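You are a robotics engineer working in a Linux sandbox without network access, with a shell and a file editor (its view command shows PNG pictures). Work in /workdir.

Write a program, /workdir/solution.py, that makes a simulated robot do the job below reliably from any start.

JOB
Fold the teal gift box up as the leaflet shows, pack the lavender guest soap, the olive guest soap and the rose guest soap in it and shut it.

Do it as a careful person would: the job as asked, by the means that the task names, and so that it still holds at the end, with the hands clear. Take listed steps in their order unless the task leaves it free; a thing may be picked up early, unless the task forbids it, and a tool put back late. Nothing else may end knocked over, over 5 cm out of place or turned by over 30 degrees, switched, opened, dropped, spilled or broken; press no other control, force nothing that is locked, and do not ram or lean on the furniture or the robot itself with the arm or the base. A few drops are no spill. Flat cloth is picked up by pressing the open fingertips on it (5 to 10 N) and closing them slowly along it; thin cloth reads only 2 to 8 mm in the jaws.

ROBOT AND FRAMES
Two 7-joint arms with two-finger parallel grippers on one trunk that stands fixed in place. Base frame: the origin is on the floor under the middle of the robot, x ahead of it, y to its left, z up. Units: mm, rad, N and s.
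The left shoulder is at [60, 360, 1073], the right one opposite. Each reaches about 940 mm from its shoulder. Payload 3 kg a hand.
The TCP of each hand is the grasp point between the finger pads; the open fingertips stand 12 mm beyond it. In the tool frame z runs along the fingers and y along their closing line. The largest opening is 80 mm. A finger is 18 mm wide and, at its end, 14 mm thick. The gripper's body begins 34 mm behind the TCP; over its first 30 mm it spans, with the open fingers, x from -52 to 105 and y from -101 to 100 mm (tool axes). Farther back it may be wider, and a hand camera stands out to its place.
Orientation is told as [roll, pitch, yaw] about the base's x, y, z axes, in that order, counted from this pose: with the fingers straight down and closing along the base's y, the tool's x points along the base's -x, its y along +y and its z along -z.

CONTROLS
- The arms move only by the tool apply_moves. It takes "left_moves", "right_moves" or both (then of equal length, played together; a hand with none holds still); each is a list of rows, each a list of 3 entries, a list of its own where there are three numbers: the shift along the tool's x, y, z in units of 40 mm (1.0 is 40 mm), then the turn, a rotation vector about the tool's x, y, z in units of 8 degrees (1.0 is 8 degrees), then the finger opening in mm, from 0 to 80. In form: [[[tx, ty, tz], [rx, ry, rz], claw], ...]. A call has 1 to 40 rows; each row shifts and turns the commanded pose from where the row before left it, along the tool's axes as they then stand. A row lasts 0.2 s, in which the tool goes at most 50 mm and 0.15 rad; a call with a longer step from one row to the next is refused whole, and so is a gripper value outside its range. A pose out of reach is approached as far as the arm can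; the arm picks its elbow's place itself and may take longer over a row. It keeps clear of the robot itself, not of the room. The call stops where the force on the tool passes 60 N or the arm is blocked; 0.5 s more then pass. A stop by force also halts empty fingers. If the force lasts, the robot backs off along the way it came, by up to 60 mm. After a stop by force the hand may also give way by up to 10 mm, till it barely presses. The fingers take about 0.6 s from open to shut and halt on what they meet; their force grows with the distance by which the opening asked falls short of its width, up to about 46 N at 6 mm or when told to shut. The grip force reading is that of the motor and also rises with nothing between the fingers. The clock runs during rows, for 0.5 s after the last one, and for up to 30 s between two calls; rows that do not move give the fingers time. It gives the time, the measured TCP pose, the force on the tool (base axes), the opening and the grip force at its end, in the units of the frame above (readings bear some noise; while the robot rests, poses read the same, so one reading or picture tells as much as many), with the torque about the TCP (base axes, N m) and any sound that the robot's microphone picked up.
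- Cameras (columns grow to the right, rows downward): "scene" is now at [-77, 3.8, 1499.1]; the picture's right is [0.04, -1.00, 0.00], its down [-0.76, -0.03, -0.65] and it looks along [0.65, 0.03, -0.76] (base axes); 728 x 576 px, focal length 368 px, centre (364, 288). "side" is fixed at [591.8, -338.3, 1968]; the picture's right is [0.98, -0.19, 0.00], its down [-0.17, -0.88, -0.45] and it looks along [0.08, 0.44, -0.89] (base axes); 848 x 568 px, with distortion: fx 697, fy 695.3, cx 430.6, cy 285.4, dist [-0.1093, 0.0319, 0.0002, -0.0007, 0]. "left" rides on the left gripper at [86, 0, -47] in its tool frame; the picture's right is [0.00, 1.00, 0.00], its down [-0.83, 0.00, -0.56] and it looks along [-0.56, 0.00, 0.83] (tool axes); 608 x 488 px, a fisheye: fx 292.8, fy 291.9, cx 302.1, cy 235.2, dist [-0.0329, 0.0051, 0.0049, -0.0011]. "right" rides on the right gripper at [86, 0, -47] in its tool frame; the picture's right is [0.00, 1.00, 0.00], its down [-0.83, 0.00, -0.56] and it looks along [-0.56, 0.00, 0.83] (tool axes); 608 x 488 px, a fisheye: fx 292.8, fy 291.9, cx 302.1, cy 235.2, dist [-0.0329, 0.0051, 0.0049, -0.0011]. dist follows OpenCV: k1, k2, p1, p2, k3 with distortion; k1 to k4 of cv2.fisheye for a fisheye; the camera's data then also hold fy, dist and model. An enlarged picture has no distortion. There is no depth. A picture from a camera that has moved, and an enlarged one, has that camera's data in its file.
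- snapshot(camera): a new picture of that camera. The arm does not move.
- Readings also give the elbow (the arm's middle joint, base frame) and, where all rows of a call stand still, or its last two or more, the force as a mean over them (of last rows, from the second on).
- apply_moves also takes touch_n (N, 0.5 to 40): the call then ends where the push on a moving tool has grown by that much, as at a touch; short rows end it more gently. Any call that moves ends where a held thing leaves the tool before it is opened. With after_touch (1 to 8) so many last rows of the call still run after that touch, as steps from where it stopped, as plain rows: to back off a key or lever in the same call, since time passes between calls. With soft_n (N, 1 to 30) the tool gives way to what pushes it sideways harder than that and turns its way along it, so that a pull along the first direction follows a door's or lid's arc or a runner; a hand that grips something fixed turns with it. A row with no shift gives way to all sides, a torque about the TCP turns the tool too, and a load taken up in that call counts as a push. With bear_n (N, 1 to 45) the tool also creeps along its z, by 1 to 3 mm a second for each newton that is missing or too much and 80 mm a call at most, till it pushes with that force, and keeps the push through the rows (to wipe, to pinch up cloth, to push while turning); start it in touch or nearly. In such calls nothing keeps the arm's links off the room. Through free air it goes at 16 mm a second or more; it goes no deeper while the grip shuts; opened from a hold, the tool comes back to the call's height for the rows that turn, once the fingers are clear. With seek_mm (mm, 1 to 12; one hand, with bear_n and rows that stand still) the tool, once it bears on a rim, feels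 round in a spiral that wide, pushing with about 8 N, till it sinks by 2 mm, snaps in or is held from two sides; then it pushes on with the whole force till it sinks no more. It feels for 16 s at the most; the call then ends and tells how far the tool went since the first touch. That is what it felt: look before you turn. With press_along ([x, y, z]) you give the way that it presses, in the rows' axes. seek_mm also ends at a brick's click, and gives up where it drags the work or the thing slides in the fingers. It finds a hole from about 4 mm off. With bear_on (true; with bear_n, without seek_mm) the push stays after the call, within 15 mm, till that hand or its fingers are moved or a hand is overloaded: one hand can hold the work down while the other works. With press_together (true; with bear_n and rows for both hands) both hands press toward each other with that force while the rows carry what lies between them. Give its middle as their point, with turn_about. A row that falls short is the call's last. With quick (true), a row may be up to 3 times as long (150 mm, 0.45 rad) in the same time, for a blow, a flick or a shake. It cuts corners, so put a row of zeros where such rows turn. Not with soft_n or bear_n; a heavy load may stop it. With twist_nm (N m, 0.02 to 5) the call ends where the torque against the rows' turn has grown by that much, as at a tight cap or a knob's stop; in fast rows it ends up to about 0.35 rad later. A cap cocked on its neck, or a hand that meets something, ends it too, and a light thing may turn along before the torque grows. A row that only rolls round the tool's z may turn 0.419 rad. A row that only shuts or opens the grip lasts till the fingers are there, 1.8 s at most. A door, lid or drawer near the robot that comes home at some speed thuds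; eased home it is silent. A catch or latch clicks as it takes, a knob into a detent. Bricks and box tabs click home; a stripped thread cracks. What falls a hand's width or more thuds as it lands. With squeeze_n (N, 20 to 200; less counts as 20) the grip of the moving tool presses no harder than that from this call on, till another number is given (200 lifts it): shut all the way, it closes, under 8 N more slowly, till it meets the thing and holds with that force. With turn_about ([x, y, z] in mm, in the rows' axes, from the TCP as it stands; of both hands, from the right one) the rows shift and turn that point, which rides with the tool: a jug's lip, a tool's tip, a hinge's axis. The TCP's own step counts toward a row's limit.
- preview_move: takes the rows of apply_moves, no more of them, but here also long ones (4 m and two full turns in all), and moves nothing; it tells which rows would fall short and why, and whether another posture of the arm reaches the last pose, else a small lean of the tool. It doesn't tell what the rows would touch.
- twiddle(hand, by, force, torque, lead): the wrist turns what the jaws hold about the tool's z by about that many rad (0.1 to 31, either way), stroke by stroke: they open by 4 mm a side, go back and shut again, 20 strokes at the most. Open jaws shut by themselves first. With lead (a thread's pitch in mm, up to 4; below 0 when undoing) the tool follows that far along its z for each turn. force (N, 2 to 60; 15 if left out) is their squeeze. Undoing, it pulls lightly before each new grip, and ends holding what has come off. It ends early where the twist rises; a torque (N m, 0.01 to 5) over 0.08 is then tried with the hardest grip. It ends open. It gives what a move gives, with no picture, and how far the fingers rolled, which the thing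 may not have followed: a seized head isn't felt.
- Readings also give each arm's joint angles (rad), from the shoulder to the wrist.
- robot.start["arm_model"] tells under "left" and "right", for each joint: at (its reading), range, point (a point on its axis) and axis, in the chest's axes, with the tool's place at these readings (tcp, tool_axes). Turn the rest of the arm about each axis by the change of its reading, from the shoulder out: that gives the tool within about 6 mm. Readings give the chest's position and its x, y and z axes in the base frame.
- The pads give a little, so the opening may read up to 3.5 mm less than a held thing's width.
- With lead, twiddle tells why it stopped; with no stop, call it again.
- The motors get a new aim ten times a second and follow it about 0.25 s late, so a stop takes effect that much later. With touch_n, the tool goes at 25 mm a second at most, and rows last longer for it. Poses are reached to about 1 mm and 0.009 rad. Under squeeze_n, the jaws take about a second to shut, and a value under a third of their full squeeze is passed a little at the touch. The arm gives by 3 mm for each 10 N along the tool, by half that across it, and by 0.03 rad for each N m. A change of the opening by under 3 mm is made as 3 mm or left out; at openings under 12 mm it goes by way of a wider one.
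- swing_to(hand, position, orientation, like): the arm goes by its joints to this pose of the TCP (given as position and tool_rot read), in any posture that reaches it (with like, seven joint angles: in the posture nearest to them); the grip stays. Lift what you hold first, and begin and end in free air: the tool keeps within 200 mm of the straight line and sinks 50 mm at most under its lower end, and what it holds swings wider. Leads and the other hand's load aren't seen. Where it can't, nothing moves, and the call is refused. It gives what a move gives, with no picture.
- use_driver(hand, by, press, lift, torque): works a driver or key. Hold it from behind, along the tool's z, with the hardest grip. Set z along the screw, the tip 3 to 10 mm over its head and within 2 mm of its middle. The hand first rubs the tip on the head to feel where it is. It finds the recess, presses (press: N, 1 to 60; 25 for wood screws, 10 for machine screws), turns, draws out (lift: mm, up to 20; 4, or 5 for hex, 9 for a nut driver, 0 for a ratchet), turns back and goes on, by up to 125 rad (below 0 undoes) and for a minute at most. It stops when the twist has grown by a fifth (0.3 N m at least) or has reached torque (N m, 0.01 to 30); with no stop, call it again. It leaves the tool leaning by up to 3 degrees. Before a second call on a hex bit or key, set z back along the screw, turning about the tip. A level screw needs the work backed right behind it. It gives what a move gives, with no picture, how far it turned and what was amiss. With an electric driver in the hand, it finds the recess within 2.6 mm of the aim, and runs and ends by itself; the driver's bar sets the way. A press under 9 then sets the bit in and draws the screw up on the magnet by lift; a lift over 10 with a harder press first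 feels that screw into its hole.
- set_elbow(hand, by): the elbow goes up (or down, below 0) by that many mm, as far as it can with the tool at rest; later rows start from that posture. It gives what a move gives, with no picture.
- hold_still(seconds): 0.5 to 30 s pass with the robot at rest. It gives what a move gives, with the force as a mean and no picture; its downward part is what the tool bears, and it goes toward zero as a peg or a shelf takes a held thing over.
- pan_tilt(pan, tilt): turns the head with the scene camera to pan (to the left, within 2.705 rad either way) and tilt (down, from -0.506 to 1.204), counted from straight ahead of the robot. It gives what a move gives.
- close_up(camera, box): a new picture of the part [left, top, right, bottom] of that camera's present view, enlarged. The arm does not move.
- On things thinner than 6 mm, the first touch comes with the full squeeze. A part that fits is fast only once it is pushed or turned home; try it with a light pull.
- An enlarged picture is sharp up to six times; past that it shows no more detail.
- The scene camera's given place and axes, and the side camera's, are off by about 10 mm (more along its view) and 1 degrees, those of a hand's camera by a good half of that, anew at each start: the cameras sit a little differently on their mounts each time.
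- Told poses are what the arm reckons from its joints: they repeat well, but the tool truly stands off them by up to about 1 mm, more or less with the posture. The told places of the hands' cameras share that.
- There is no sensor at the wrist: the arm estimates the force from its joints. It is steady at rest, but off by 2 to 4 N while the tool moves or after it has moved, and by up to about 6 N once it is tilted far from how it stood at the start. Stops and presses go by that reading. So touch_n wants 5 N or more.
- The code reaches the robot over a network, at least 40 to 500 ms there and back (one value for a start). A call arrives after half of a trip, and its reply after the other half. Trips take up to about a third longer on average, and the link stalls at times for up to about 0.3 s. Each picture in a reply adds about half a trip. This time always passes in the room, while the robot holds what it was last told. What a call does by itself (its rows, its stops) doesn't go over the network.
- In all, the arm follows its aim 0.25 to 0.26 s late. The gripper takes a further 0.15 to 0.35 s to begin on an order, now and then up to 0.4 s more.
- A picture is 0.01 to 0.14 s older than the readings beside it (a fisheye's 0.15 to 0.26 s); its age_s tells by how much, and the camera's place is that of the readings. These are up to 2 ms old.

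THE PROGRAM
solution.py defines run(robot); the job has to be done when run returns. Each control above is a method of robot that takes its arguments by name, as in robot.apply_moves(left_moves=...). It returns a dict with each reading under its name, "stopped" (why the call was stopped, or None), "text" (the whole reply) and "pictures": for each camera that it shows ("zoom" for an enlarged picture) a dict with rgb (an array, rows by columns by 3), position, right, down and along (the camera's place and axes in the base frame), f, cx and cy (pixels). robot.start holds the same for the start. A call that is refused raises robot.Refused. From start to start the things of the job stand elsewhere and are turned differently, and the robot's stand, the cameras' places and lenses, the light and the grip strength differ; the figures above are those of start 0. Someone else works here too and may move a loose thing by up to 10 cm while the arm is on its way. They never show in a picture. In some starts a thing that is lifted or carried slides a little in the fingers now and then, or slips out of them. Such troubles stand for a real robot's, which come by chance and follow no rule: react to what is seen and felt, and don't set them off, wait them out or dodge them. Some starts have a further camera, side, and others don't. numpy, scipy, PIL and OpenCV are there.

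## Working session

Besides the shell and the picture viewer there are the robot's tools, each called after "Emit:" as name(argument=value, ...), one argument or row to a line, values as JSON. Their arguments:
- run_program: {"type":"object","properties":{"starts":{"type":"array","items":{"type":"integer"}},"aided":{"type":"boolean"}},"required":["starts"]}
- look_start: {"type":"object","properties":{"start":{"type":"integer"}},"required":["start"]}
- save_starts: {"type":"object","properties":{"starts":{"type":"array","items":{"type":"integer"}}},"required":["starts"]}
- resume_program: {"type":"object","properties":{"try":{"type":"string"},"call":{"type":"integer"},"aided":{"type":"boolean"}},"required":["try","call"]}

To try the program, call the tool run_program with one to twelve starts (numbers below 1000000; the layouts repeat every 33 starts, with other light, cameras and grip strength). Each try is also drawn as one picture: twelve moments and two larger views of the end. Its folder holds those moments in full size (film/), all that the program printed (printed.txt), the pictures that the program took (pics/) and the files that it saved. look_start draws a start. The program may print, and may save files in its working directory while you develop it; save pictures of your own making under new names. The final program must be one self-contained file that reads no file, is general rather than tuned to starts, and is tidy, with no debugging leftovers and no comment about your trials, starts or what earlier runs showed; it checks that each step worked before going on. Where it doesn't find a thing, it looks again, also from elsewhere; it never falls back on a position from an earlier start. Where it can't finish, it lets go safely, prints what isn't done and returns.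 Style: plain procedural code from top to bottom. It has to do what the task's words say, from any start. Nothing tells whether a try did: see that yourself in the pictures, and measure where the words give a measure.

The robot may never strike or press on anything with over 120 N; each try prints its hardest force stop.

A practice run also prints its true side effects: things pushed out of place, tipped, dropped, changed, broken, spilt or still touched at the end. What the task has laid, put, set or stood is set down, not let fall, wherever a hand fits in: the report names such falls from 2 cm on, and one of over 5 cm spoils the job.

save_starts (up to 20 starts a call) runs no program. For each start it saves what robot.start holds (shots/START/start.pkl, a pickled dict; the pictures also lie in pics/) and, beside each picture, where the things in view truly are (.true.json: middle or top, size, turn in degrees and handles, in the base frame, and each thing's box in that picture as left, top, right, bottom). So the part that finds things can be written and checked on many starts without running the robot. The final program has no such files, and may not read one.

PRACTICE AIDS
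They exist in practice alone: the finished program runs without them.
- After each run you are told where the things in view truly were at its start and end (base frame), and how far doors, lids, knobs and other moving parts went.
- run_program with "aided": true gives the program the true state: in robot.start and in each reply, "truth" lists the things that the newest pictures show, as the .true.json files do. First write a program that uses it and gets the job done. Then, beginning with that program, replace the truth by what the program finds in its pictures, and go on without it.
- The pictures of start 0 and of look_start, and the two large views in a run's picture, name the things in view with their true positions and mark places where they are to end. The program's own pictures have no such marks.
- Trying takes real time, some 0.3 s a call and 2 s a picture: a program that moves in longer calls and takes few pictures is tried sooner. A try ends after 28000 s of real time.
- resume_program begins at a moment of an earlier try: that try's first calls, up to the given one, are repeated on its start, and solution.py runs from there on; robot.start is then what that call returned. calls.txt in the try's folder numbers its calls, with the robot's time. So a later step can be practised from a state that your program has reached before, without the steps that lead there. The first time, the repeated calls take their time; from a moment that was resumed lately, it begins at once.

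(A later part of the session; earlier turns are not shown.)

```bash
cd /workdir && cat src/p4_look.py src/p5_walls.py
```

```text
# ---------------------------------------------------------------- finding the box

def mount_unknowns(camera):
    return [(S.mount[camera], k, 10 if k < 3 else 1) for k in range(6)]


def box_field(view):
    """A view's tealness, with allowance for a warm colour cast on the box."""
    colours = view.rgb[(silhouette(view, box_faces()) > 0) & (tealness(view.rgb, 1.3) > 5)]
    if len(colours) < 2000:
        return tealness(view.rgb)
    red, green, blue = np.median(colours, 0)
    return tealness(view.rgb, min(TEAL_RATIO, 0.75 * (green + blue) / 2 / (red + 1)))


def fit_box(view, unknowns, reach):
    return fit(view, box_field(view), box_faces, unknowns, reach)


def box_close_up():
    return close_up(np.vstack(box_faces()), 60)


def view_from_above(hand, point, aside=0, turn=0, height=185):
    """A view of a point on the table from the hand's camera."""
    out = point[:2] - SHOULDER[hand]
    heading = heading_of(out) + 180
    out = out + (85 * toward(heading + turn) + aside * toward(heading + 90))[:2]
    place = SHOULDER[hand] + out * np.clip(length(out), 330, 740) / length(out)
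    viewpoint = spot((*place, S.box["z"] + height), attitude(heading + turn), 80, within=np.eye(4))
    travel(hand, viewpoint, elbow_out=False)
    return snapshot(hand)


def views_of_the_table():
    """One view after another, for as long as something is not found."""
    S.scene = snapshot("scene")
    yield S.scene
    for hand, x, y in (("right", 560, -200), ("left", 650, 50), ("left", 600, 350)):
        yield view_from_above(hand, np.array([x, y]), height=230)
        park(hand)


def read_creases(view, panels):
    """Finds how far these panels are folded, up to the angles given, and gives the share of the outline seen."""
    teal = box_field(view) > 0
    for name, most in 3 * list(panels.items()):
        scores = {}
        for S.box[name] in np.linspace(0, most, 19):
            scores[S.box[name]] = overlap(view, box_faces(), teal) + S.box[name] / 20000
        S.box[name] = max(scores, key=scores.get)
    return fit_box(view, place_unknowns(S.box) + [(S.box, name, 1) for name in panels], 8)


def expect(angles):
    """Notes how far panels are about to be folded, for the next look to check."""
    S.box.update(angles)
    S.unchecked.update(angles)


def half_folded():
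    return {name: angle / 2 for name, angle in S.unchecked.items() if name in PANELS}


def match_box():
    """Tries the box as expected, a little out of place and half folded. Gives the best share seen and that box."""
    park(*HANDS)
    before, view, trials = dict(S.box), box_close_up(), []
    panels = {name: angle for name, angle in S.unchecked.items() if name in PANELS}
    stances = (0, 1) if "tipped" in S.unchecked else [S.box["tipped"]]
    for shape, tipped, reach in product(({}, half_folded()), stances, (5, 30)):
        S.box.update({**before, **shape}, tipped=tipped)
        fit_box(view, place_unknowns(S.box), reach)
        trials.append((read_creases(view, panels) - 0.03 * bool(shape), dict(S.box)))
    S.box.update(before)
    return best_of(trials)


def look():
    """Finds where the box is now, and how far the panels that were last worked on are folded."""
    if 0 < S.box["back wall"] < BACK_BEND + 3 and not S.box["tipped"]:
        S.unchecked.setdefault("back wall", BACK_BEND)  # it sags under the open lid's weight
    before, sprung = dict(S.box), {**S.box, **half_folded()}
    trials = [(0.65, None), match_box()]
    if best_of(trials)[0] < 0.78:
        loose = {name: before[name] for name in PANELS if before[name] not in (0, 90)}
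        if before["tipped"]:
            loose.pop("back wall", None)
        if before["back wall"]:
            loose["tipped"] = 1
        S.unchecked = {**loose, **S.unchecked}
        trials.append(match_box())
        for view in views_of_the_table():
            for shape in (before, sprung):
                S.box.update(shape)
                trials += [match_box()] if search_box(view, True) else []
            if best_of(trials)[1]:
                break
    found = best_of(trials)[1]
    S.box.update(found or before)
    if not found:
        raise Stuck("the box is not to be seen as it should be")
    S.unchecked = {}


def box_has_moved():
    """Whether the box has left its known place, as far as that shows with an arm over it."""
    view = box_close_up()
    field = box_field(view)
    astray = (field > 0) & (silhouette(view, box_faces()) == 0)
    return astray.sum() > 0.05 * (field > 0).sum() and match_outline(view, field, box_faces, 4)[1] < 0.3


def align_scene_camera():
    """Corrects the scene camera's place so that it shows the box where the left hand's camera did."""
    park(*HANDS)
    view = box_close_up()
    fit_box(view, mount_unknowns("scene")[3:], 45)
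    return fit_box(view, mount_unknowns("scene"), 10) > 0.6


def survey():
    """Finds the flat blank, feels the table's height, and uses the blank to correct the cameras' places."""
    S.mount = {camera: np.zeros(6) for camera in ("scene", *HANDS)}
    for hand in HANDS:
        out = tool(hand)[:2, 3] - SHOULDER[hand]
        go(hand, (frame((*(out * (340 / length(out) - 1)), 0)) @ tool(hand), 80))
    park(*HANDS)
    if not any(search_box(view, view.camera != "scene") for view in views_of_the_table()):
        raise Stuck("the flat box is nowhere to be seen")
    park(*HANDS)
    first_view = box_close_up()
    fit_box(first_view, place_unknowns(S.box) + [(S.box, "z", 50)], 15)
    middle = carried(ground_frame(), BALANCE)
    travel("left", spot(middle + 70 * UP, attitude(180), 0, within=np.eye(4)))
    touch_down("left", 120, step=4)
    first_touch = where("left")[2]
    rise("left", first_touch + 8)
    touch_down("left", 30, step=1)
    if abs(where("left")[2] - first_touch) > 1.5:
        raise Stuck("two touches on the flat box do not agree")
    S.box["z"] += where("left")[2] - CARD - TOUCH_GAP

    views = [view_from_above("left", middle, aside, turn) for aside, turn in ((100, 50), (-100, 50), (0, -110))]
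    fit_box(views[2], place_unknowns(S.box), 45)
    for width in np.geomspace(25, 3, 8):
        matches = [match_outline(view, box_field(view), box_faces, width) for view in views]
        adjust(place_unknowns(S.box) + mount_unknowns("left"), [misses for misses, _ in matches], width / 3)
    if (min(share for _, share in matches) < 0.5 or not align_scene_camera()
            or match_outline(first_view, box_field(first_view), box_faces, 8)[1] < 0.6):
        raise Stuck("the views of the flat box do not agree")
    map_table()


# ---------------------------------------------------------------- folding the walls

EDGE_GIVE = 2  # how far the card's edge yields to the fingertips


def sag(point):
    """How far the card may hang down at a point of the box's frame, by how far that lies beyond the table."""
    overhang = -mapped(S.inside, carried(ground_frame(), point)[:2])
    return np.interp(overhang, [20, 80], [0, 6])


def leading_corner(axes, out, opening=0):
    """The edge of the fingertips that leads when they move against the direction out."""
    across = -np.round(axes.T @ out)[:2] * [FINGER_HALF_WIDTH, FINGER_THICKNESS + opening / 2]
    return (*across, TIP[2])


def come_down(hand, point, axes, gap, corner=TIP, least_sag=0):
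    """Lowers the shut fingers beside the card to just clear of the table, and tells whether they felt it."""
    travel(hand, spot(point + 8 * UP, axes, 0, corner))
    # The joints' friction can feel like a touch, so one that comes early has to be felt again, more firmly.
    for force in (5, 8):
        on_table = not move(hand, spot(point - 5 * UP, axes, 0, corner), step=1, touch_n=force)
        if where(hand, corner)[2] < TOUCH_GAP + 1:
            break
    if not on_table:
        gap -= max(least_sag, sag(point))
    elif where(hand, corner)[2] > 5:
        raise Stuck("the fingers came down on something")
    else:
        S.height_error[hand] += where(hand, corner)[2] - TOUCH_GAP
        S.aim[hand] = tool(hand)
    move(hand, spot(point + (TOUCH_GAP + gap) * UP, axes, 0, corner))
    return on_table


def push_blank(hand, contact, inward, heading, distance, lean):
    """Pushes the flat blank along the table by its edge."""
    facing = 180 + 55 * SIDES[hand] - S.box["yaw"]
    axes = attitude(facing + wrap(inward - facing, 180), lean * toward(inward)[:2])
    edge, corner = np.append(contact, 0), leading_corner(axes, -toward(inward))
    gap, path = 1.3, []
    S.failed_pushes.append(contact)
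    on_table = come_down(hand, edge - 14 * toward(inward), axes, gap, corner)
    S.failed_pushes.clear()
    for part in np.linspace(0, 1, 9):
        x, y, turn = push_result(contact, heading, part * distance)
        pushed = frame((x, y, 0), turn * UP)
        height = TOUCH_GAP + gap - (0 if on_table else sag(carried(pushed, edge)))
        path.append(spot(edge + height * UP, axes, 0, corner, ground_frame() @ pushed))
    move(hand, *path, step=5, touch_n=10)
    x, y, turn = push_result(contact, heading, max(0, (where(hand, corner) - edge) @ toward(heading)))
    S.box["x"], S.box["y"] = laid(box_place(), [(x, y)])[0]
    S.box["yaw"] += turn
    move(hand, shifted(hand, 3 * UP - 8 * toward(inward)))


def place_blank():
    """Pushes the blank to where both hands can work on it, and corrects the cameras' places there."""
    goal = best_place(FOR_WALLS, slid=False)
    good = min(25, merit(goal, FOR_WALLS) - 6)
    for _ in range(16):
        push = plan_push(goal) if merit(box_place(), FOR_WALLS) < good else None
        if push is None:
            break
        push_blank(*push)
        look()
    if merit(box_place(), FOR_WALLS) < good - 25:
        raise Stuck("the flat box is not where both hands reach it")
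    middle = carried(ground_frame(), BALANCE)
    if (fit_box(view_from_above("left", middle), place_unknowns(S.box), 10) < 0.5 or not align_scene_camera()
            or fit_box(view_from_above("right", middle), mount_unknowns("right"), 30) < 0.5):
        raise Stuck("the views of the flat box do not agree")


def side_of(hand):
    """The sign of the box's x on this hand's side."""
    return SIDES[hand] if sin(S.box["yaw"]) < 0 else -SIDES[hand]


def other(hand):
    return HANDS[1 - HANDS.index(hand)]


def outward(hand, lean, turn=0):
    """The attitude in which the two hands fit side by side: the camera and the wrist to the outside."""
    return attitude(90 - 90 * side_of(hand) + turn, (side_of(hand) * lean, 0))


def press_on(hand, point, axes, opening, force, corner=TIP):
    travel(hand, spot(point + 12 * UP, axes, opening, corner))
    touch_down(hand, 20)
    if where(hand, corner)[2] > point[2] + 9:
        raise Stuck(f"the {hand} hand came down on something")
    bear(hand, force, bear_on=True)


def hold_down(hand, x, y, lean, opening, force=25):
    """Presses the card to the table, x from the middle on the hand's own side."""
    press_on(hand, (side_of(hand) * x, y, CARD), outward(hand, lean), opening, force)


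def lift_edge(hand, crease, out, width, heading, angle):
    """Presses the fingertips against a flat panel's edge and takes it up, so that it stays off the table.

    Gives how much farther out than expected the edge was felt.
    """
    def resistance():
        return S.read[hand + "_ft_force"] @ ground_frame()[:3, :3] @ out

    axes = attitude(heading, -3 * out[:2])
    corner = leading_corner(axes, out)
    for gap, least_sag in ((0.8, 0), (0.6, 4), (0.4, 6)):
        come_down(hand, crease + (width + 6) * out, axes, gap, corner, least_sag)
        reading_error = np.clip(resistance(), 0, 4)
        bear(hand, float(min(18, 12 + 2 * S.retries) + reading_error), -out)
        farther = (where(hand, corner) - crease) @ out - width + EDGE_GIVE
        caught = resistance() > 6 + reading_error and farther > -7
        if caught:
            # The arc widens a little, so that the pressure eases and the card does not buckle.
            arc = [(width + a / 40) * (sin(a) * UP + cos(a) * out) - width * out for a in range(3, angle + 1, 3)]
            move(hand, *[shifted(hand, shift) for shift in arc], step=4)
        move(hand, spot(crease + (width + 16) * out + 30 * UP, axes, 0, corner), step=12)
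        S.aim[hand] = tool(hand)
        if caught:
            return farther
    raise Stuck("the fingers did not catch the card's edge")


def behind_panel(width, angle):
    """How far out from the crease and how high the fingertips stand to push a panel over to this angle."""
    radius = np.interp(angle, [70, 90, 110], [width, width - 8, width - 12])
    out = radius * cos(angle) + CARD / 2 * sin(angle) - np.interp(angle, [0, 70, 130, 170], [3, 0, 0, 6])
    return out, max(2.5, radius * sin(angle) + CARD / 2 * (1 - cos(angle)) - np.interp(angle, [70, 90], [8, 0]))


def fold_panel(hand, name, crease, out, width, headings, lean, angle, seconds):
    """Lifts a flat panel, pushes it well past where it is to stay, and holds it while the crease sets."""
    def at(along, height, part):
        axes = attitude(headings[1], (side_of(hand) * lean * min(1, part), 0))
        return spot(crease + along * out + height * UP, axes, 0, leading_corner(axes, out))

    out, lies_flat = toward(out), S.box[name] < 15
    expect({name: KEPT_BEND * angle})
    if lies_flat:
        S.edge_error[name] = lift_edge(hand, crease, out, width, headings[0], 45)
    else:
        travel(hand, at(width + 16, 30, 0))
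    crease = crease + min(2, S.edge_error.get(name, 0)) * out
    go(hand, at(width + 16, 30, 0), at(width + 8, 2.5, 0))
    move(hand, *[at(*behind_panel(width, a), a / 90) for a in range(10, angle + 1, 5)], step=5, touch_n=16)
    if (where(hand) - crease) @ out > behind_panel(width, angle - 15)[0] + 22:
        raise Stuck(f"the {name} was not pushed far enough")
    wait(seconds)
    rise(hand, 100)
    look()
    if S.box[name] < KEPT_BEND * angle - 20:
        raise Stuck(f"the {name} did not stay folded")


def fold_side(hand):
    hold_down(other(hand), 50, 0, 12, 50, 22)
    out = 90 - 90 * side_of(hand)
    fold_panel(hand, f"{hand} side", (side_of(hand) * 96.5, 0, 0), out, 48, (270, out), 12, 135, 6)


def fold_ear(hand, end, angle):
    """Straddles the side with open fingers and draws the ear at its front (-1) or back (1) end in."""
    side = side_of(hand)

    def at(a, opening, shift=(0, 0, 0)):
        axes = outward(hand, np.interp(a, [110, 140], [12, 5]), -side * end * np.interp(a, [10, 60], [28, 8]))
        radius = np.interp(a, [90, 91, 120, 170], [46, 28.6, 28.6, 60])
        off = np.interp(a, [130, 160], [1.5, 4.5])
        point = ([100, 58.2, 0] + radius * toward(a + 90) + off * toward(a)) * [side, end, 0]
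        point -= axes @ [FINGER_HALF_WIDTH * (1 if a > 90 else -1), opening / 2 * np.sign(axes[1, 1] * end), 0]
        point[2] = np.interp(a, [30, 60, 120, 150], [14, 17, 17, 11])
        return spot(point + shift, axes, opening)

    expect({f"{hand} {'back' if end > 0 else 'front'} ear": KEPT_BEND * angle})
    travel(hand, at(-10, 80, (side * 12, 0, 48)), 100)
    go(hand, at(-10, 80), step=8, touch_n=10)
    move(hand, *[at(a, 80) for a in range(0, 61, 10)], step=5, touch_n=12)
    grip(hand, 40)
    move(hand, *[at(a, 40) for a in range(90, angle + 1, 10)], step=5, touch_n=18)
    if length(tool(hand)[:3, 3] - at(angle, 40)[0][:3, 3]) > 14:
        raise Stuck("the ear was not drawn in far enough")
    if end > 0:
        wait(5)
    move(hand, *[at(a, 40) for a in range(angle, 109, -10)], step=5)
    move(hand, at(80, 80), at(60, 80), step=5)
    rise(hand, 100)


def fold_ears(hand):
    hold_down(other(hand), 22 if S.box[f"{other(hand)} back ear"] > 45 else 45, 0, 12, 40, 20)
    expect({f"{hand} side": 73})
    fold_ear(hand, 1, 150)
    fold_ear(hand, -1, 130)
    look()


def roll_front():
    """Folds the front wall up and the inner wall over it, and presses the tabs home."""
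    hold_down("left", 8, 98, 10, 80)
    crease, out, width = np.array([53, -109.6, 0]), toward(270), 55
    lies_flat = S.box["front wall"] + S.box["wall top"] < 20
    expect({"front wall": 90, "wall top": 90, "inner wall": 90})

    def leading(y, z, lean=0):
        axes = attitude(0, (10, -lean))
        return spot((66, y, z), axes, 44, leading_corner(axes, out, 44))

    def backing(z, lean, opening, slack=0):
        """The outer finger holds the front wall upright while the inner one turns the inner wall down."""
        return spot((66, FRONT - 5 - slack, z), attitude(0, (10, -lean)), opening, (0, max(opening, 10) / 2, TIP[2]))

    arc = [behind_panel(width, a) for a in range(15, 81, 5)]
    sweep = [leading(-61.6 - 72 * cos(a), 73 * sin(a), min(42, a - 35)) for a in range(48, 109, 12)]
    if lies_flat:
        lift_edge("right", crease, out, width, 0, 60)
    else:
        travel("right", leading(-205, 30))
    go("right", leading(-205, 30), leading(-200, 6), leading(-175, 5), step=8)
    move("right", *[leading(crease[1] - along, height) for along, height in arc], step=5, touch_n=15)
    # The inner finger carries the walls up till the outer one is behind the front wall.
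    for _ in range(3):
        move("right", *sweep, backing(39, 35, 36), step=5, touch_n=20)
        if where("right")[1] > -55:
            break
        move("right", *sweep[:-2][::-1], step=10)
    else:
        raise Stuck("the front wall does not come up")
    # Pressed level with the front wall drawn back, the inner wall rights the sides by their ears.
    # It goes down only with the front wall upright and no ear drawn in; an ear springs back when the wall is eased.
    for force, slack in ((22, 8), (25, 8), (28, -3), (31, 8), (31, -5), (34, 8), (34, -5)):
        move("right", backing(29, 35, 36, slack), step=3, touch_n=force)
        if move("right", backing(30, 0, 36), step=3, touch_n=force):
            break
        move("right", backing(41, 38, 36, 4), backing(39, 35, 36), step=3, touch_n=30)
    else:
        raise Stuck("the inner wall does not go down over the ears")
    # The robot may stop by itself where the inner wall's edge slides off the finger's pad.
    for _ in range(4):
        if move("right", backing(16, 0, 27), step=3, touch_n=25):
            break
    rise("left", 100)
    for _ in range(3):
        if move("right", backing(12, -6, 27), backing(15, -6, 27), step=3, touch_n=25):
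            break
    else:
        raise Stuck("the inner wall does not go down to the floor")
    # The tabs drag on the floor. Rocking the hand as it squeezes lifts the inner wall and lets them slide.
    for _ in range(6):
        move("right", *[backing(16, lean, 0) for lean in (-6, -6, -6, -6, -3, 0, 3, 6, 6)])
        if S.read["right_gripper_width"] < 10.5:
            break
    if not 5 < S.read["right_gripper_width"] < 16:
        raise Stuck("the fingers did not get the front wall")
    move("right", backing(15, 0, 0))
    press_on("left", (-42, FRONT, RIM + 3), outward("left", 12), 0, 30)
    # With a light squeeze the fingers slide down the front wall and draw the inner wall along.
    grip("right", 0, squeeze_n=20)
    for z in (12, 9, 6, 5, 5, 5, 5):
        if S.clicks < 2:
            move("right", *[backing(z, lean, 0) for lean in (0, -3, -6, -3, 0)])
    grip("right", 30, squeeze_n=200)
    rise("right", 100)
    look()
    if S.clicks < 2 or S.box["front wall"] < 80:
        raise Stuck("the tabs did not click home")
    S.box.update({name: 90 for name in PANELS if name.endswith(("side", "ear", "top", "inner wall", "front wall"))})
```

```bash
cd /workdir && cat src/p6_lid.py src/p2_vision.py; cat src/m4.py; cat src/tail.py
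```

```text
# ---------------------------------------------------------------- back wall, wings and flap

SHUT = {"back wall": 90, "lid": 90, "flap": 90}
SHUT_SIZE = (197.4, 127.7, 52.4)
TUCKED_IN = 25  # with the flap behind the front wall, the lid stands out of the box's outline by less than this


def on_front_wall(heading, opening, height=30):
    return spot((0, FRONT, height), attitude(heading), opening, within=tray_frame())


def take_tray(heading):
    """Takes the box by its front wall."""
    travel("left", on_front_wall(heading, 40, 70))
    go("left", on_front_wall(heading, 40), step=8, touch_n=8)
    if not 6 < grip("left", 0) < 14:
        raise Stuck("the fingers did not get the front wall")


def carry_tray(heading, goal):
    """Slides, turns and tips the box that the left hand holds."""
    changes = {key: value - S.box[key] for key, value in goal.items()}
    most_in_a_row = {"x": 15, "y": 15, "yaw": 4, "back wall": 4, "tipped": 0.04}
    rows = int(max(abs(change) / most_in_a_row[key] for key, change in changes.items())) + 1
    states, path = [], []
    for left_to_go in np.linspace(1, 0, rows + 1)[1:]:
        S.box.update({key: goal[key] - left_to_go * change for key, change in changes.items()})
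        states.append(dict(S.box))
        path.append(on_front_wall(heading, 0))
    if not move("left", *path) or S.read["left_gripper_width"] < 6:
        S.box.update(states[np.argmin([length(pose[:3, 3] - tool("left")[:3, 3]) for pose, _ in path])])
        S.unchecked["tipped"] = 1
        raise Stuck("the box was not carried all the way")


def leave_tray(heading):
    """Lets go of the box and presses the inner wall down, which carrying the box by it draws up a little."""
    grip("left", 40)
    go("left", on_front_wall(heading, 40, 75), step=12)
    if not S.box["tipped"]:
        press_on("left", (0, FRONT + 2, RIM), attitude(heading), 0, 30)
        wait(4)
    look()


def bring_tray(needs):
    """Brings the box to a place that suits the next stage of the work."""
    x, y, yaw = best_place(needs)
    turn = wrap(yaw - S.box["yaw"])
    heading = min((0, 180), key=lambda h: abs(wrap(wrist_turn("left", on_front_wall(h, 0)[0]) + turn / 2)))
    take_tray(heading)
    if needs["tipped"]:
        S.box["back wall"] = BACK_BEND
    carry_tray(heading, {"x": x, "y": y, "yaw": S.box["yaw"] + turn, "tipped": needs["tipped"]})
    leave_tray(heading)


def fold_back_wall():
    """Tips the tray up against the back wall, which the table holds, and sets it back on its floor."""
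    take_tray(180)
    S.unchecked["back wall"] = BACK_BEND
    carry_tray(180, {"tipped": 1, "back wall": 92})
    wait(3)
    carry_tray(180, {"tipped": 0, "back wall": BACK_BEND})
    leave_tray(180)
    if S.box["back wall"] < BACK_BEND - 12:
        raise Stuck("the back wall did not stay folded")


def fold_wing(hand):
    side = side_of(hand)
    name = "left wing" if side < 0 else "right wing"
    hold_down(other(hand), 63, 196, 12, 20)
    fold_panel(hand, name, (side * 92, 189, 0), 90 - 90 * side, 40, (90, 90), 7, 160, 5)


def fold_flap():
    """Leaves the flap short of square, so that it will press against the front wall and hold the lid shut."""
    hold_down("left", 12, 148, 8, 36, 30)
    heading = 90 - 90 * side_of("right")
    fold_panel("right", "flap", (side_of("right") * 60, 222.7, 0), 90, 40, (heading, heading), 8, 120, 1)


def tuck_flap():
    """The left hand pushes the lid over while the right one first holds the box and then bends the flap in."""
    def along(angle):
        return np.array([0, cos(angle), sin(angle)])

    def behind_lid(angle, shift=(0, 0, 0)):
        opening = np.interp(angle, [70, 110], [0, 80])
        lean = np.interp(angle, [6, 20, 163, 178], [22, 38, 38, 25])  # low down, the palm has to clear the table
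        point = BACK_CREASE + np.interp(angle, [40, 75], [155, 128]) * along(angle)
        if angle > 90:
            point = LID_CREASE + 80 * along(angle)
        return spot(point + CARD / 2 * along(angle - 90) + shift, attitude(180, (0, lean)), opening,
                    (0, -opening / 2 - FINGER_THICKNESS, TIP[2]))

    def on_flap(lid, flap, gap=CARD / 2):
        point = LID_CREASE + 113 * along(lid) + 21 * along(lid + flap) + gap * along(lid + flap - 90)
        return spot(point, axes, 50, corner)

    axes, corner = attitude(270, (0, -33)), (-FINGER_HALF_WIDTH, 0, TIP[2])
    travel("right", spot((0, FRONT, clear_height()), axes, 50), elbow_out=False)
    press_on("right", (0, FRONT - 0.5, RIM), axes, 50, 15, corner)
    first = np.clip(S.box["back wall"] - 9, 6, 80)
    travel("left", behind_lid(first, (0, 45, 60)))
    move("left", behind_lid(first, (0, 15, 0)), step=5, touch_n=10)
    go("left", *[behind_lid(angle) for angle in np.linspace(first, 90, 20)], touch_n=15)
    go("left", *[behind_lid(angle) for angle in range(94, 130, 5)], touch_n=15)
    move("right", shifted("right", 10 * UP))
    S.aim["right"] = tool("right")
    go("right", shifted("right", (0, -45, 11)), step=12)
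    go("left", *[behind_lid(angle) for angle in range(134, 151, 4)], touch_n=15)
    go("right", on_flap(150, 60, 45), on_flap(150, 60, 6), step=8)
    angles = [*np.linspace((150, 60), (152, 112), 12), *np.linspace((153, 112), (163, 112), 8)]
    play({"left": [behind_lid(lid) for lid, _ in angles], "right": [on_flap(*both) for both in angles]})
    go("right", shifted("right", (0, -60, 30)), step=20)
    park("right")
    move("left", *[behind_lid(angle) for angle in range(166, 179, 3)], touch_n=15)
    wait(6)
    go("left", shifted("left", (0, 15, 25)), shifted("left", (0, 130, 35)), step=8)


def lid_excess():
    """Finds the box as if it were shut, and gives how far its card stands out of that outline."""
    rise("left", 200)
    wait(3)
    park(*HANDS)
    block = {**S.box, "z": S.box["z"] + RIM / 2, "size": SHUT_SIZE}
    view = close_up(np.vstack(block_faces(block)), 60)
    size = scale(view, middle_of(block))
    slit = np.ones((2 * int(5 / size) + 1,) * 2)  # covers the lettering and the dark gap round the lid
    field = cv2.morphologyEx(box_field(view), cv2.MORPH_CLOSE, slit)
    if fit(view, field, partial(block_faces, block), place_unknowns(block), 30) < 0.4:
        return np.inf
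    inside = silhouette(view, block_faces(block)) > 0
    parts = cv2.connectedComponents(broad_parts(field > 0, 5) | inside)[1]
    excess = distance_from(inside, size)[parts == parts[inside].max()].max()
    if excess < TUCKED_IN:
        S.box.update(SHUT, x=block["x"], y=block["y"], yaw=block["yaw"])
    return excess


def shut_lid():
    S.unchecked.update(SHUT)
    if S.box["back wall"] + S.box["lid"] < 160:
        tuck_flap()
    excess = lid_excess()
    for force in (15, 18, 21):
        if excess > TUCKED_IN:
            break
        travel("left", spot((0, -35, RIM + 45), attitude(90), 60))
        move("left", spot((0, -35, RIM + 1), attitude(90), 60), step=4, touch_n=force)
        wait(4)
        excess = lid_excess()
        if excess < 3:
            return
    raise Stuck("the lid did not stay shut")


# ---------------------------------------------------------------- seeing

TEAL_RATIO = 1.42  # the box's green and blue are over this many times its red


def make_view(camera, picture):
    pose = frame(picture["position"])
    pose[:3, :3] = np.column_stack([picture["right"], picture["down"], picture["along"]])
    rgb = cv2.GaussianBlur(picture["rgb"].astype(np.float32), (0, 0), 0.8)
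    return SimpleNamespace(camera=camera, pose=pose, rgb=rgb, fisheye=picture.get("dist"),
                           focal=np.array([picture["f"], picture.get("fy", picture["f"])]),
                           centre=np.array([picture["cx"], picture["cy"]]) - 0.5)


def snapshot(camera):
    return make_view(camera, S.robot.snapshot(camera=camera)["pictures"][camera])


def close_up(points, margin):
    """An enlarged view from the scene camera round these points."""
    pixels = project(S.scene, points)
    margin = margin / scale(S.scene, points).mean()
    size = S.scene.rgb.shape[1::-1]
    box = np.clip([pixels.min(0) - margin, pixels.max(0) + margin], 0, size).astype(int)
    return make_view("scene", S.robot.close_up(camera="scene", box=box.ravel().tolist())["pictures"]["zoom"])


def camera_pose(view):
    mount = S.mount[view.camera]
    return view.pose @ frame(mount[:3], mount[3:])


def project(view, points):
    local = carried(np.linalg.inv(camera_pose(view)), points)
    across, depth = local[..., :2], local[..., 2:]
    if view.fisheye is None:
        return view.centre + view.focal * across / np.maximum(depth, 1)
    radius = length(across)[..., None] + 1e-9
    angle = np.arctan2(radius, depth)
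    return view.centre + view.focal * across / radius * angle * np.polyval([*view.fisheye[::-1], 1], angle ** 2)


def seen_at(view, pixel, z):
    """The point at this height that a pixel shows."""
    across = (pixel - view.centre) / view.focal
    if view.fisheye is not None:
        angles = np.linspace(0, 1.5, 100)
        angle = np.interp(length(across), angles * np.polyval([*view.fisheye[::-1], 1], angles ** 2), angles)
        across = across * np.tan(angle) / (length(across) + 1e-9)
    eye = camera_pose(view)
    ray = eye[:3, :3] @ [*across, 1]
    return eye[:3, 3] + ray * (eye[2, 3] - z) / max(-ray[2], 0.05)


def scale(view, points):
    """The mm that a pixel spans at these points."""
    return length(points - view.pose[:3, 3]) / view.focal[0]


def sample(image, pixels, outside=np.nan):
    pixels = pixels.astype(np.float32)
    return cv2.remap(image, pixels[..., 0], pixels[..., 1], cv2.INTER_LINEAR, borderValue=(outside,) * 3)


def tealness(rgb, ratio=TEAL_RATIO):
    """Above zero where the colour is the box's."""
    return rgb @ np.array([-ratio, 0.5, 0.5], np.float32)


def silhouette(view, faces):
    mask = np.zeros(view.rgb.shape[:2], np.float32)
    corners = np.round(project(view, np.vstack(faces)) * 8).astype(np.int32)
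    for outline in np.split(corners, np.cumsum([len(face) for face in faces])[:-1]):
        cv2.fillPoly(mask, [outline], 1, shift=3)
    return mask


def in_sight(view, faces):
    """Whether a face, or each of several, is turned to the camera."""
    normals = np.cross(faces, np.roll(faces, -1, -2)).sum(-2)
    return (normals * (view.pose[:3, 3] - faces[..., 0, :])).sum(-1) > 0


def rim_faces(top, bottom):
    """The faces that join a top face to a bottom face."""
    return np.stack([np.roll(bottom[::-1], 1, 0), bottom[::-1], top, np.roll(top, 1, 0)], 1)


def middle_of(block):
    return np.array([block[key] for key in "xyz"])


def block_faces(block):
    """The faces of a soap or of the shut box, the top one first."""
    pose = frame(middle_of(block), block["yaw"] * UP)
    half = np.array(block["size"]) / 2 - 0.7  # its edges are rounded
    ring = np.array([(1, -1, 0), (1, 1, 0), (-1, 1, 0), (-1, -1, 0)])
    top, bottom = carried(pose, (ring + UP) * half), carried(pose, (ring[::-1] - UP) * half)
    return [top, bottom, *rim_faces(top, bottom)]


def match_outline(view, field, shape, reach):
    """Pairs points on a shape's outline with the nearest places where the field falls through zero.

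    Gives a function that tells how far each pair is apart, and the share of the outline that was found.
    """
    faces = shape()
    corners = np.vstack(faces)
    blends, first = [], 0
    for face in faces:
        if in_sight(view, face):
            for k in range(len(face)):
                a, b = first + k, first + (k + 1) % len(face)
                count = int(length(corners[a] - corners[b]) / 4)
                blends += [(a, b, (j + 0.5) / count) for j in range(count)]
        first += len(face)
    a, b, part = (np.array(column) for column in zip(*blends))
    points = corners[a] + (corners[b] - corners[a]) * part[:, None]
    pixels, size = project(view, points), scale(view, points)
    along = project(view, points + (corners[b] - corners[a]) / 100) - pixels
    normals = along[:, ::-1] * [-1, 1] / length(along)[:, None]

    def across(image, offsets):
        return sample(image, pixels[:, None] + (normals / size[:, None])[:, None] * offsets[:, None])

    on_outline = across(silhouette(view, faces), np.array([2.5, 6.0])).max(1) < 0.5
    if shape is box_faces:  # the card's cut edges are brown, and hide the outline where they lie before it
        rims = np.vstack([rim_faces(*pair) for pair in zip(faces[::2], faces[1::2])])
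        on_outline &= across(silhouette(view, rims[in_sight(view, rims)]), np.array([-1.0, -3.0])).max(1) < 0.5
    offsets = np.linspace(-reach, reach, 41)
    profile = across(field, offsets)
    falls = (profile[:, :-1] > 0) & (profile[:, 1:] <= 0)
    found = np.flatnonzero(on_outline & falls.any(1))
    if len(found) == 0:
        return lambda: np.zeros(0), 0.0
    nearest = np.where(falls, abs(offsets[:-1]), np.inf).argmin(1)[found]
    # The edge itself lies at the middle of the field's fall.
    nearby = np.linspace(-4, 4, 17) * size[found, None] + offsets[nearest, None]
    profile = sample(field, pixels[found, None] + (normals / size[:, None])[found, None] * nearby[..., None], 0)
    fall = np.maximum(-np.diff(profile), 1e-3) ** 2
    seen = (fall * (nearby[:, 1:] + nearby[:, :-1]) / 2).sum(1) / fall.sum(1)

    def misses():
        now = np.vstack(shape())
        moved = project(view, now[a] + (now[b] - now[a]) * part[:, None]) - pixels
        return ((moved * normals).sum(1) * size)[found] - seen

    return misses, len(found) / max(1, on_outline.sum())


def adjust(unknowns, measures, tolerance):
    """Changes the unknowns, each (holder, key, spread), till the measures are least, heeding no outliers."""
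    guess = np.array([holder[key] for holder, key, _ in unknowns], float)
    stiffness = np.array([spread ** -2.0 for _, _, spread in unknowns])

    def misses(values):
        for (holder, key, _), value in zip(unknowns, values):
            holder[key] = value
        return np.concatenate([measure() for measure in measures])

    values = guess
    miss = misses(values)
    slopes = np.array([(misses(values + nudge) - miss) / 0.05 for nudge in 0.05 * np.eye(len(guess))])
    for _ in range(4):
        weighted = slopes / (1 + (miss / tolerance) ** 2)
        values = values - np.linalg.solve(weighted @ slopes.T + np.diag(stiffness),
                                          weighted @ miss + stiffness * (values - guess))
        miss = misses(values)


def fit(view, field, shape, unknowns, reach):
    """Fits a shape to a view, and gives the share of its outline that then agrees with the picture."""
    for width in np.geomspace(reach, 3, 7):
        adjust(unknowns, [match_outline(view, field, shape, width)[0]], width / 3)
    return match_outline(view, field, shape, 2.5)[1]


def best_of(trials):
    return max(trials, key=lambda trial: trial[0])


def place_unknowns(thing):
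    return [(thing, "x", 50), (thing, "y", 50), (thing, "yaw", 20)]


def overlap(view, faces, patch):
    mask = silhouette(view, faces) > 0
    return (mask & patch).sum() / max(1, (mask | patch).sum())


def search_box(view, know_height):
    """Lays the box, as it is folded now, on the teal patch of a view that is most like it."""
    teal = cv2.morphologyEx((tealness(view.rgb) > 0).astype(np.uint8), cv2.MORPH_CLOSE, np.ones((3, 3)))
    cv2.fillPoly(teal, cv2.findContours(teal, cv2.RETR_EXTERNAL, cv2.CHAIN_APPROX_SIMPLE)[0], 1)
    _, labels, stats, centres = cv2.connectedComponentsWithStats(teal)
    before, eye = dict(S.box), view.pose[2, 3]
    best = (0, before)
    for label in 1 + np.argsort(-stats[1:, cv2.CC_STAT_AREA])[:3]:
        if length(seen_at(view, centres[label], before["z"])[:2]) > 1200:
            continue
        for yaw in range(-180, 180, 8):
            S.box.update(zip("xy", seen_at(view, centres[label], before["z"])), z=before["z"], yaw=yaw)
            for _ in range(3):
                drawn = cv2.moments(silhouette(view, box_faces()), True)
                if drawn["m00"] == 0:
                    break
                middle = seen_at(view, np.array([drawn["m10"], drawn["m01"]]) / drawn["m00"], S.box["z"])
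                if not know_height:
                    too_large = np.sqrt(drawn["m00"] / stats[label, cv2.CC_STAT_AREA])
                    S.box["z"] = eye - np.clip((eye - S.box["z"]) * too_large, 450, 1100)
                for key, change in zip("xy", seen_at(view, centres[label], S.box["z"]) - middle):
                    S.box[key] += change
            best = best_of([best, (overlap(view, box_faces(), labels == label), dict(S.box))])
    S.box.update(best[1] if best[0] > 0.7 else before)
    return best[0] > 0.7


ARM={'left': {'at': [0.02758, -0.16668, 0.0754, 2.34118, 0.01571, 0.96848, 0.0946], 'range': [[-2.86234, 2.86234], [-1.72788, 1.72788], [-2.86234, 2.86234], [0.10472, 3.03687], [-2.86234, 2.86234], [-0.57596, 3.12414], [-3.64774, 2.07694]], 'point': [[60.0, 360.0, 0.0], [60.0, 360.0, 0.0], [7.6, 361.4, 311.6], [88.5, 353.0, 325.3], [449.7, 317.9, 175.1], [449.7, 317.9, 175.1], [537.1, 309.7, 67.9]], 'axis': [[0.0, 0.0, -1.0], [0.0275, 0.9996, 0.0], [0.1659, -0.0046, -0.9861], [0.1017, 0.9947, 0.0125], [-0.8195, 0.0767, 0.568], [0.0929, 0.9957, -0.0004], [0.0018, 0.0002, 1.0]], 'slides': [False, False, False, False, False, False, False], 'tcp': [536.9, 309.7, -32.1], 'tool_axes': [[-1.0, -0.0016, 0.0018], [-0.0016, 1.0, -0.0002], [-0.0018, -0.0002, -1.0]]}, 'right': {'at': [-0.54629, -0.37682, 0.00279, 2.48989, 0.00122, 1.02608, -0.54524], 'range': [[-2.86234, 2.86234], [-1.72788, 1.72788], [-2.86234, 2.86234], [0.10472, 3.03687], [-2.86234, 2.86234], [-0.57596, 3.12414], [-3.64774, 2.07694]], 'point': [[60.0, -360.0, 0.0], [60.0, -360.0, 0.0], [-39.3, -299.6, 293.8], [26.3, -339.3, 324.2], [344.2, -531.5, 196.7], [344.2, -531.5, 196.7], [419.7, -577.2, 89.9]], 'axis': [[0.0, 0.0, 1.0], [0.5195, 0.8545, 0.0], [-0.3144, 0.1911, 0.9299], [0.5173, 0.8558,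 -0.001], [0.7327, -0.4435, -0.5161], [0.5178, 0.8555, 0.0], [0.002, -0.0012, -1.0]], 'slides': [False, False, False, False, False, False, False], 'tcp': [419.9, -577.3, -10.1], 'tool_axes': [[-1.0, -0.0009, -0.002], [-0.0009, 1.0, -0.0012], [0.002, -0.0012, -1.0]]}}
def from_truth():
    r=S.robot.snapshot(camera='scene'); wait(0.5)
    S.arm_model=ARM
    S.mount={c:np.zeros(6) for c in('scene','left','right')}
    S.aim={h:tool(h) for h in HANDS}; S.opening={h:S.read[h+'_gripper_width'] for h in HANDS}
    T=TR['box']; S.box.update(x=T['centre'][0],y=T['centre'][1],z=T['centre'][2]-1.5,yaw=T['yaw'])
    S.scene=snapshot('scene'); box_close_up()
    S.box.update({name: 90 for name in PANELS if name.endswith(('side', 'ear', 'top', 'inner wall', 'front wall'))})
    for k in ():
        if 'box '+k in TR:
            a=TR['box '+k]['now']; S.box[k.replace('lid ','') if k!='lid' else k]=90 if abs(a-90)<6 else 0 if a<3 else a
    log('## align',align_scene_camera()); S.scene=snapshot('scene'); map_table(); look()
FIRST=10; LAST=11; N0=257
def attempt(step,*a):
    NSTEP[0]+=1
    if NSTEP[0]==FIRST: from_truth()
    if not FIRST<=NSTEP[0]<=LAST: return
    _at(step,*a); keep(); log('## done',NSTEP[0],step.__name__,S.robot.n,f't{S.robot.t:.0f}')
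_pl=play
def play(paths,**o):
    r=_pl(paths,**o)
    if 'left' in paths and where('left')[2]<150:
        k=S.read; S.robot.snapshot(camera='left'); S.read=k; log('   ',[round(TR['box '+k]['now'],1) for k in ('front wall','wall top','inner wall')])
    return r


import sys as _sys, time as _time, pickle as _pickle, traceback as _tb
np.set_printoptions(suppress=True,precision=1,linewidth=200)
ABBR={"left side":"LS","right side":"RS","left front ear":"LFE","right front ear":"RFE","left back ear":"LBE","right back ear":"RBE","front wall":"FW","wall top":"WT","inner wall":"IW","back wall":"BW","lid":"LID","left lid wing":"LW","right lid wing":"RW","lid flap":"FL"}
TR={}; SHOWN={}
def log(*a):
    with open('log.txt','a') as f: print(*a,file=f)
class Spy:
    def __init__(s,r): s.r=r; s.start=r.start; s.Refused=r.Refused; s.n=0; s.t=0
    def __getattr__(s,name):
        def call(**kw):
            fs=[f.name for f in _tb.extract_stack()][:-1]; fs=fs[len(fs)-fs[::-1].index('run'):]
            try: r=getattr(s.r,name)(**kw)
            except s.Refused as e: log('## REFUSED',s.n,name,e); raise
            s.n+=1; s.t=r.get('clock',s.t)
            for t in r.get('truth') or []: TR[t['name'].replace('teal gift box','box')]=t
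            now={a:round(TR['box '+k]['now']) for k,a in ABBR.items() if 'box '+k in TR}
            for k,t in TR.items():
                if 'towel' in k and t.get('own_corners') is not None: now['towel']=tuple(np.round(np.ravel(t['own_corners'])).astype(int).tolist())
                if k=='box' or 'soap' in k or 'towel' in k: now[k[:4]]=(*[round(v) for v in t['centre']],round(t.get('yaw') or 0),round(t.get('tilt',0)))
            ch=[k for k in now if k not in SHOWN or np.abs(np.subtract(now[k],SHOWN[k])).max()>(k not in('WT','IW'))]; SHOWN.update({k:now[k] for k in ch})
            o=[f'{s.n} t{s.t:.0f}','/'.join(f for f in fs if f not in('play','move','go','<genexpr>','<listcomp>','attempt','stage','_run'))[-40:]]
            if 'left_position' in r and hasattr(S,'box'):
                S.read=r
                for h in HANDS:
                    if h+'_moves' in kw: o+=[h[0].upper(),where(h),'F',np.round(ground_frame()[:3,:3].T@r[h+'_ft_force']).astype(int),f"g{r[h+'_gripper_width']:.1f}"]
            if r.get('stopped'): o+=['touch' if 'as much as was asked' in r['stopped'] else 'STOP:'+r['stopped'][26:150]]
            o+=['SHORT:'+l.split('can: ')[-1][:110] for l in r['text'].split('\n') if 'out of reach' in l]
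            if name=='swing_to': o+=['swing',kw['hand'],np.array(r[kw['hand']+'_joint angles'])]
            if r.get('heard'): o+=['HEARD',r['heard']]
            with open('text.txt','a') as f: print(s.n,[l for l in r['text'].split('\n') if not l.startswith(('left_','right_','chest','head','clock')) or 'joint a' in l or 'elbow' in l],file=f)
            log(*o,*[f'{k}={now[k]}'.replace(' ','') for k in ch]); return r
        return call
def cmp(tag):
    if 'box' not in TR: return log('##',tag,S.robot.n,box_place(),' '.join(f"{a}={S.box[k.replace('lid ','')]:.0f}" for k,a in ABBR.items()))
    T=TR['box']; c=carried(tray_frame(),[0,0,1.5])
    log('##',tag,S.robot.n,f't{S.robot.t:.0f}',np.round(box_place()),'err',np.array([*(c-T['centre']),wrap(S.box['yaw']-T['yaw'])]),' '.join(f"{a}={S.box[k.replace('lid ','')]:.0f}/{TR['box '+k]['now']:.0f}" for k,a in ABBR.items() if 'box '+k in TR and (k.replace('lid ','') in S.unchecked or abs(S.box[k.replace('lid ','')]-TR['box '+k]['now'])>8)))
_rc=read_creases; _lk=look; LQ=[]
def read_creases(view,panels):
    q=_rc(view,panels); LQ.append((q,view)); return q
def look():
    LQ.clear(); un=dict(S.unchecked)
    try: _lk()
    finally:
        view=LQ[-1][1]; u2,S.unchecked=S.unchecked,un; cmp('look '+'/'.join(f'{max(a for a,_ in LQ[k:k+2]):.2f}' for k in range(0,min(16,len(LQ)),2))+(f" tip{S.box['tipped']:.0f}" if S.box['tipped'] else '')); S.unchecked=u2
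        im=view.rgb.astype(np.uint8); _pickle.dump((SimpleNamespace(**{**vars(view),'rgb':im}),dict(S.box),S.mount,TR),open(f'look{S.robot.n:03d}.pkl','wb'))
        for f in box_faces(): cv2.polylines(im,[np.round(project(view,f)).astype(np.int32)],True,(255,255,0))
        cv2.imwrite(f'look{S.robot.n:03d}.jpg',im[...,::-1])
def keep(): _pickle.dump({k:(SimpleNamespace(**{**vars(v),'rgb':v.rgb.astype(np.uint8)}) if k=='scene' else v) for k,v in vars(S).items() if k not in('robot','read','retries')},open(f'state{S.robot.n:03d}.pkl','wb'))
_ss=spot_soap
def spot_soap(view,name):
    r=_ss(view,name); t=TR.get(name+' guest soap')
    if not r: log('## soap',name,view.camera,'none')
    if r:
        log('## soap',name,view.camera,np.round([r[k] for k in 'xyz']),r['size'][1],*(['err',np.array([r[k] for k in 'xyz'])-t['centre'],round(wrap(r['yaw']-t['yaw'],180),1)] if t else []))
    if 1:
        im=view.rgb.astype(np.uint8); _pickle.dump((SimpleNamespace(**{**vars(view),'rgb':im}),dict(S.box),S.mount,TR),open(f'soap{S.robot.n:03d}.pkl','wb'))
    return r
_at=attempt; FIRST=0; LAST=99; NSTEP=[0]
def attempt(step,*a):
    NSTEP[0]+=1
    if NSTEP[0]==FIRST: vars(S).update(STATE); S.scene=snapshot('scene'); wait(0.5)
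    if not FIRST<=NSTEP[0]<=LAST: return
    _at(step,*a); keep(); log('## done',NSTEP[0],step.__name__,S.robot.n,f't{S.robot.t:.0f}')
_print=print
def print(*a,**k):
    if not k: log('## PRINT',*a)
    _print(*a,**k)
_run=run; N0=0
def run(robot):
    spy=Spy(robot); spy.n=N0; spy.start={'arm_model':None,**spy.start}; _run(spy)
```

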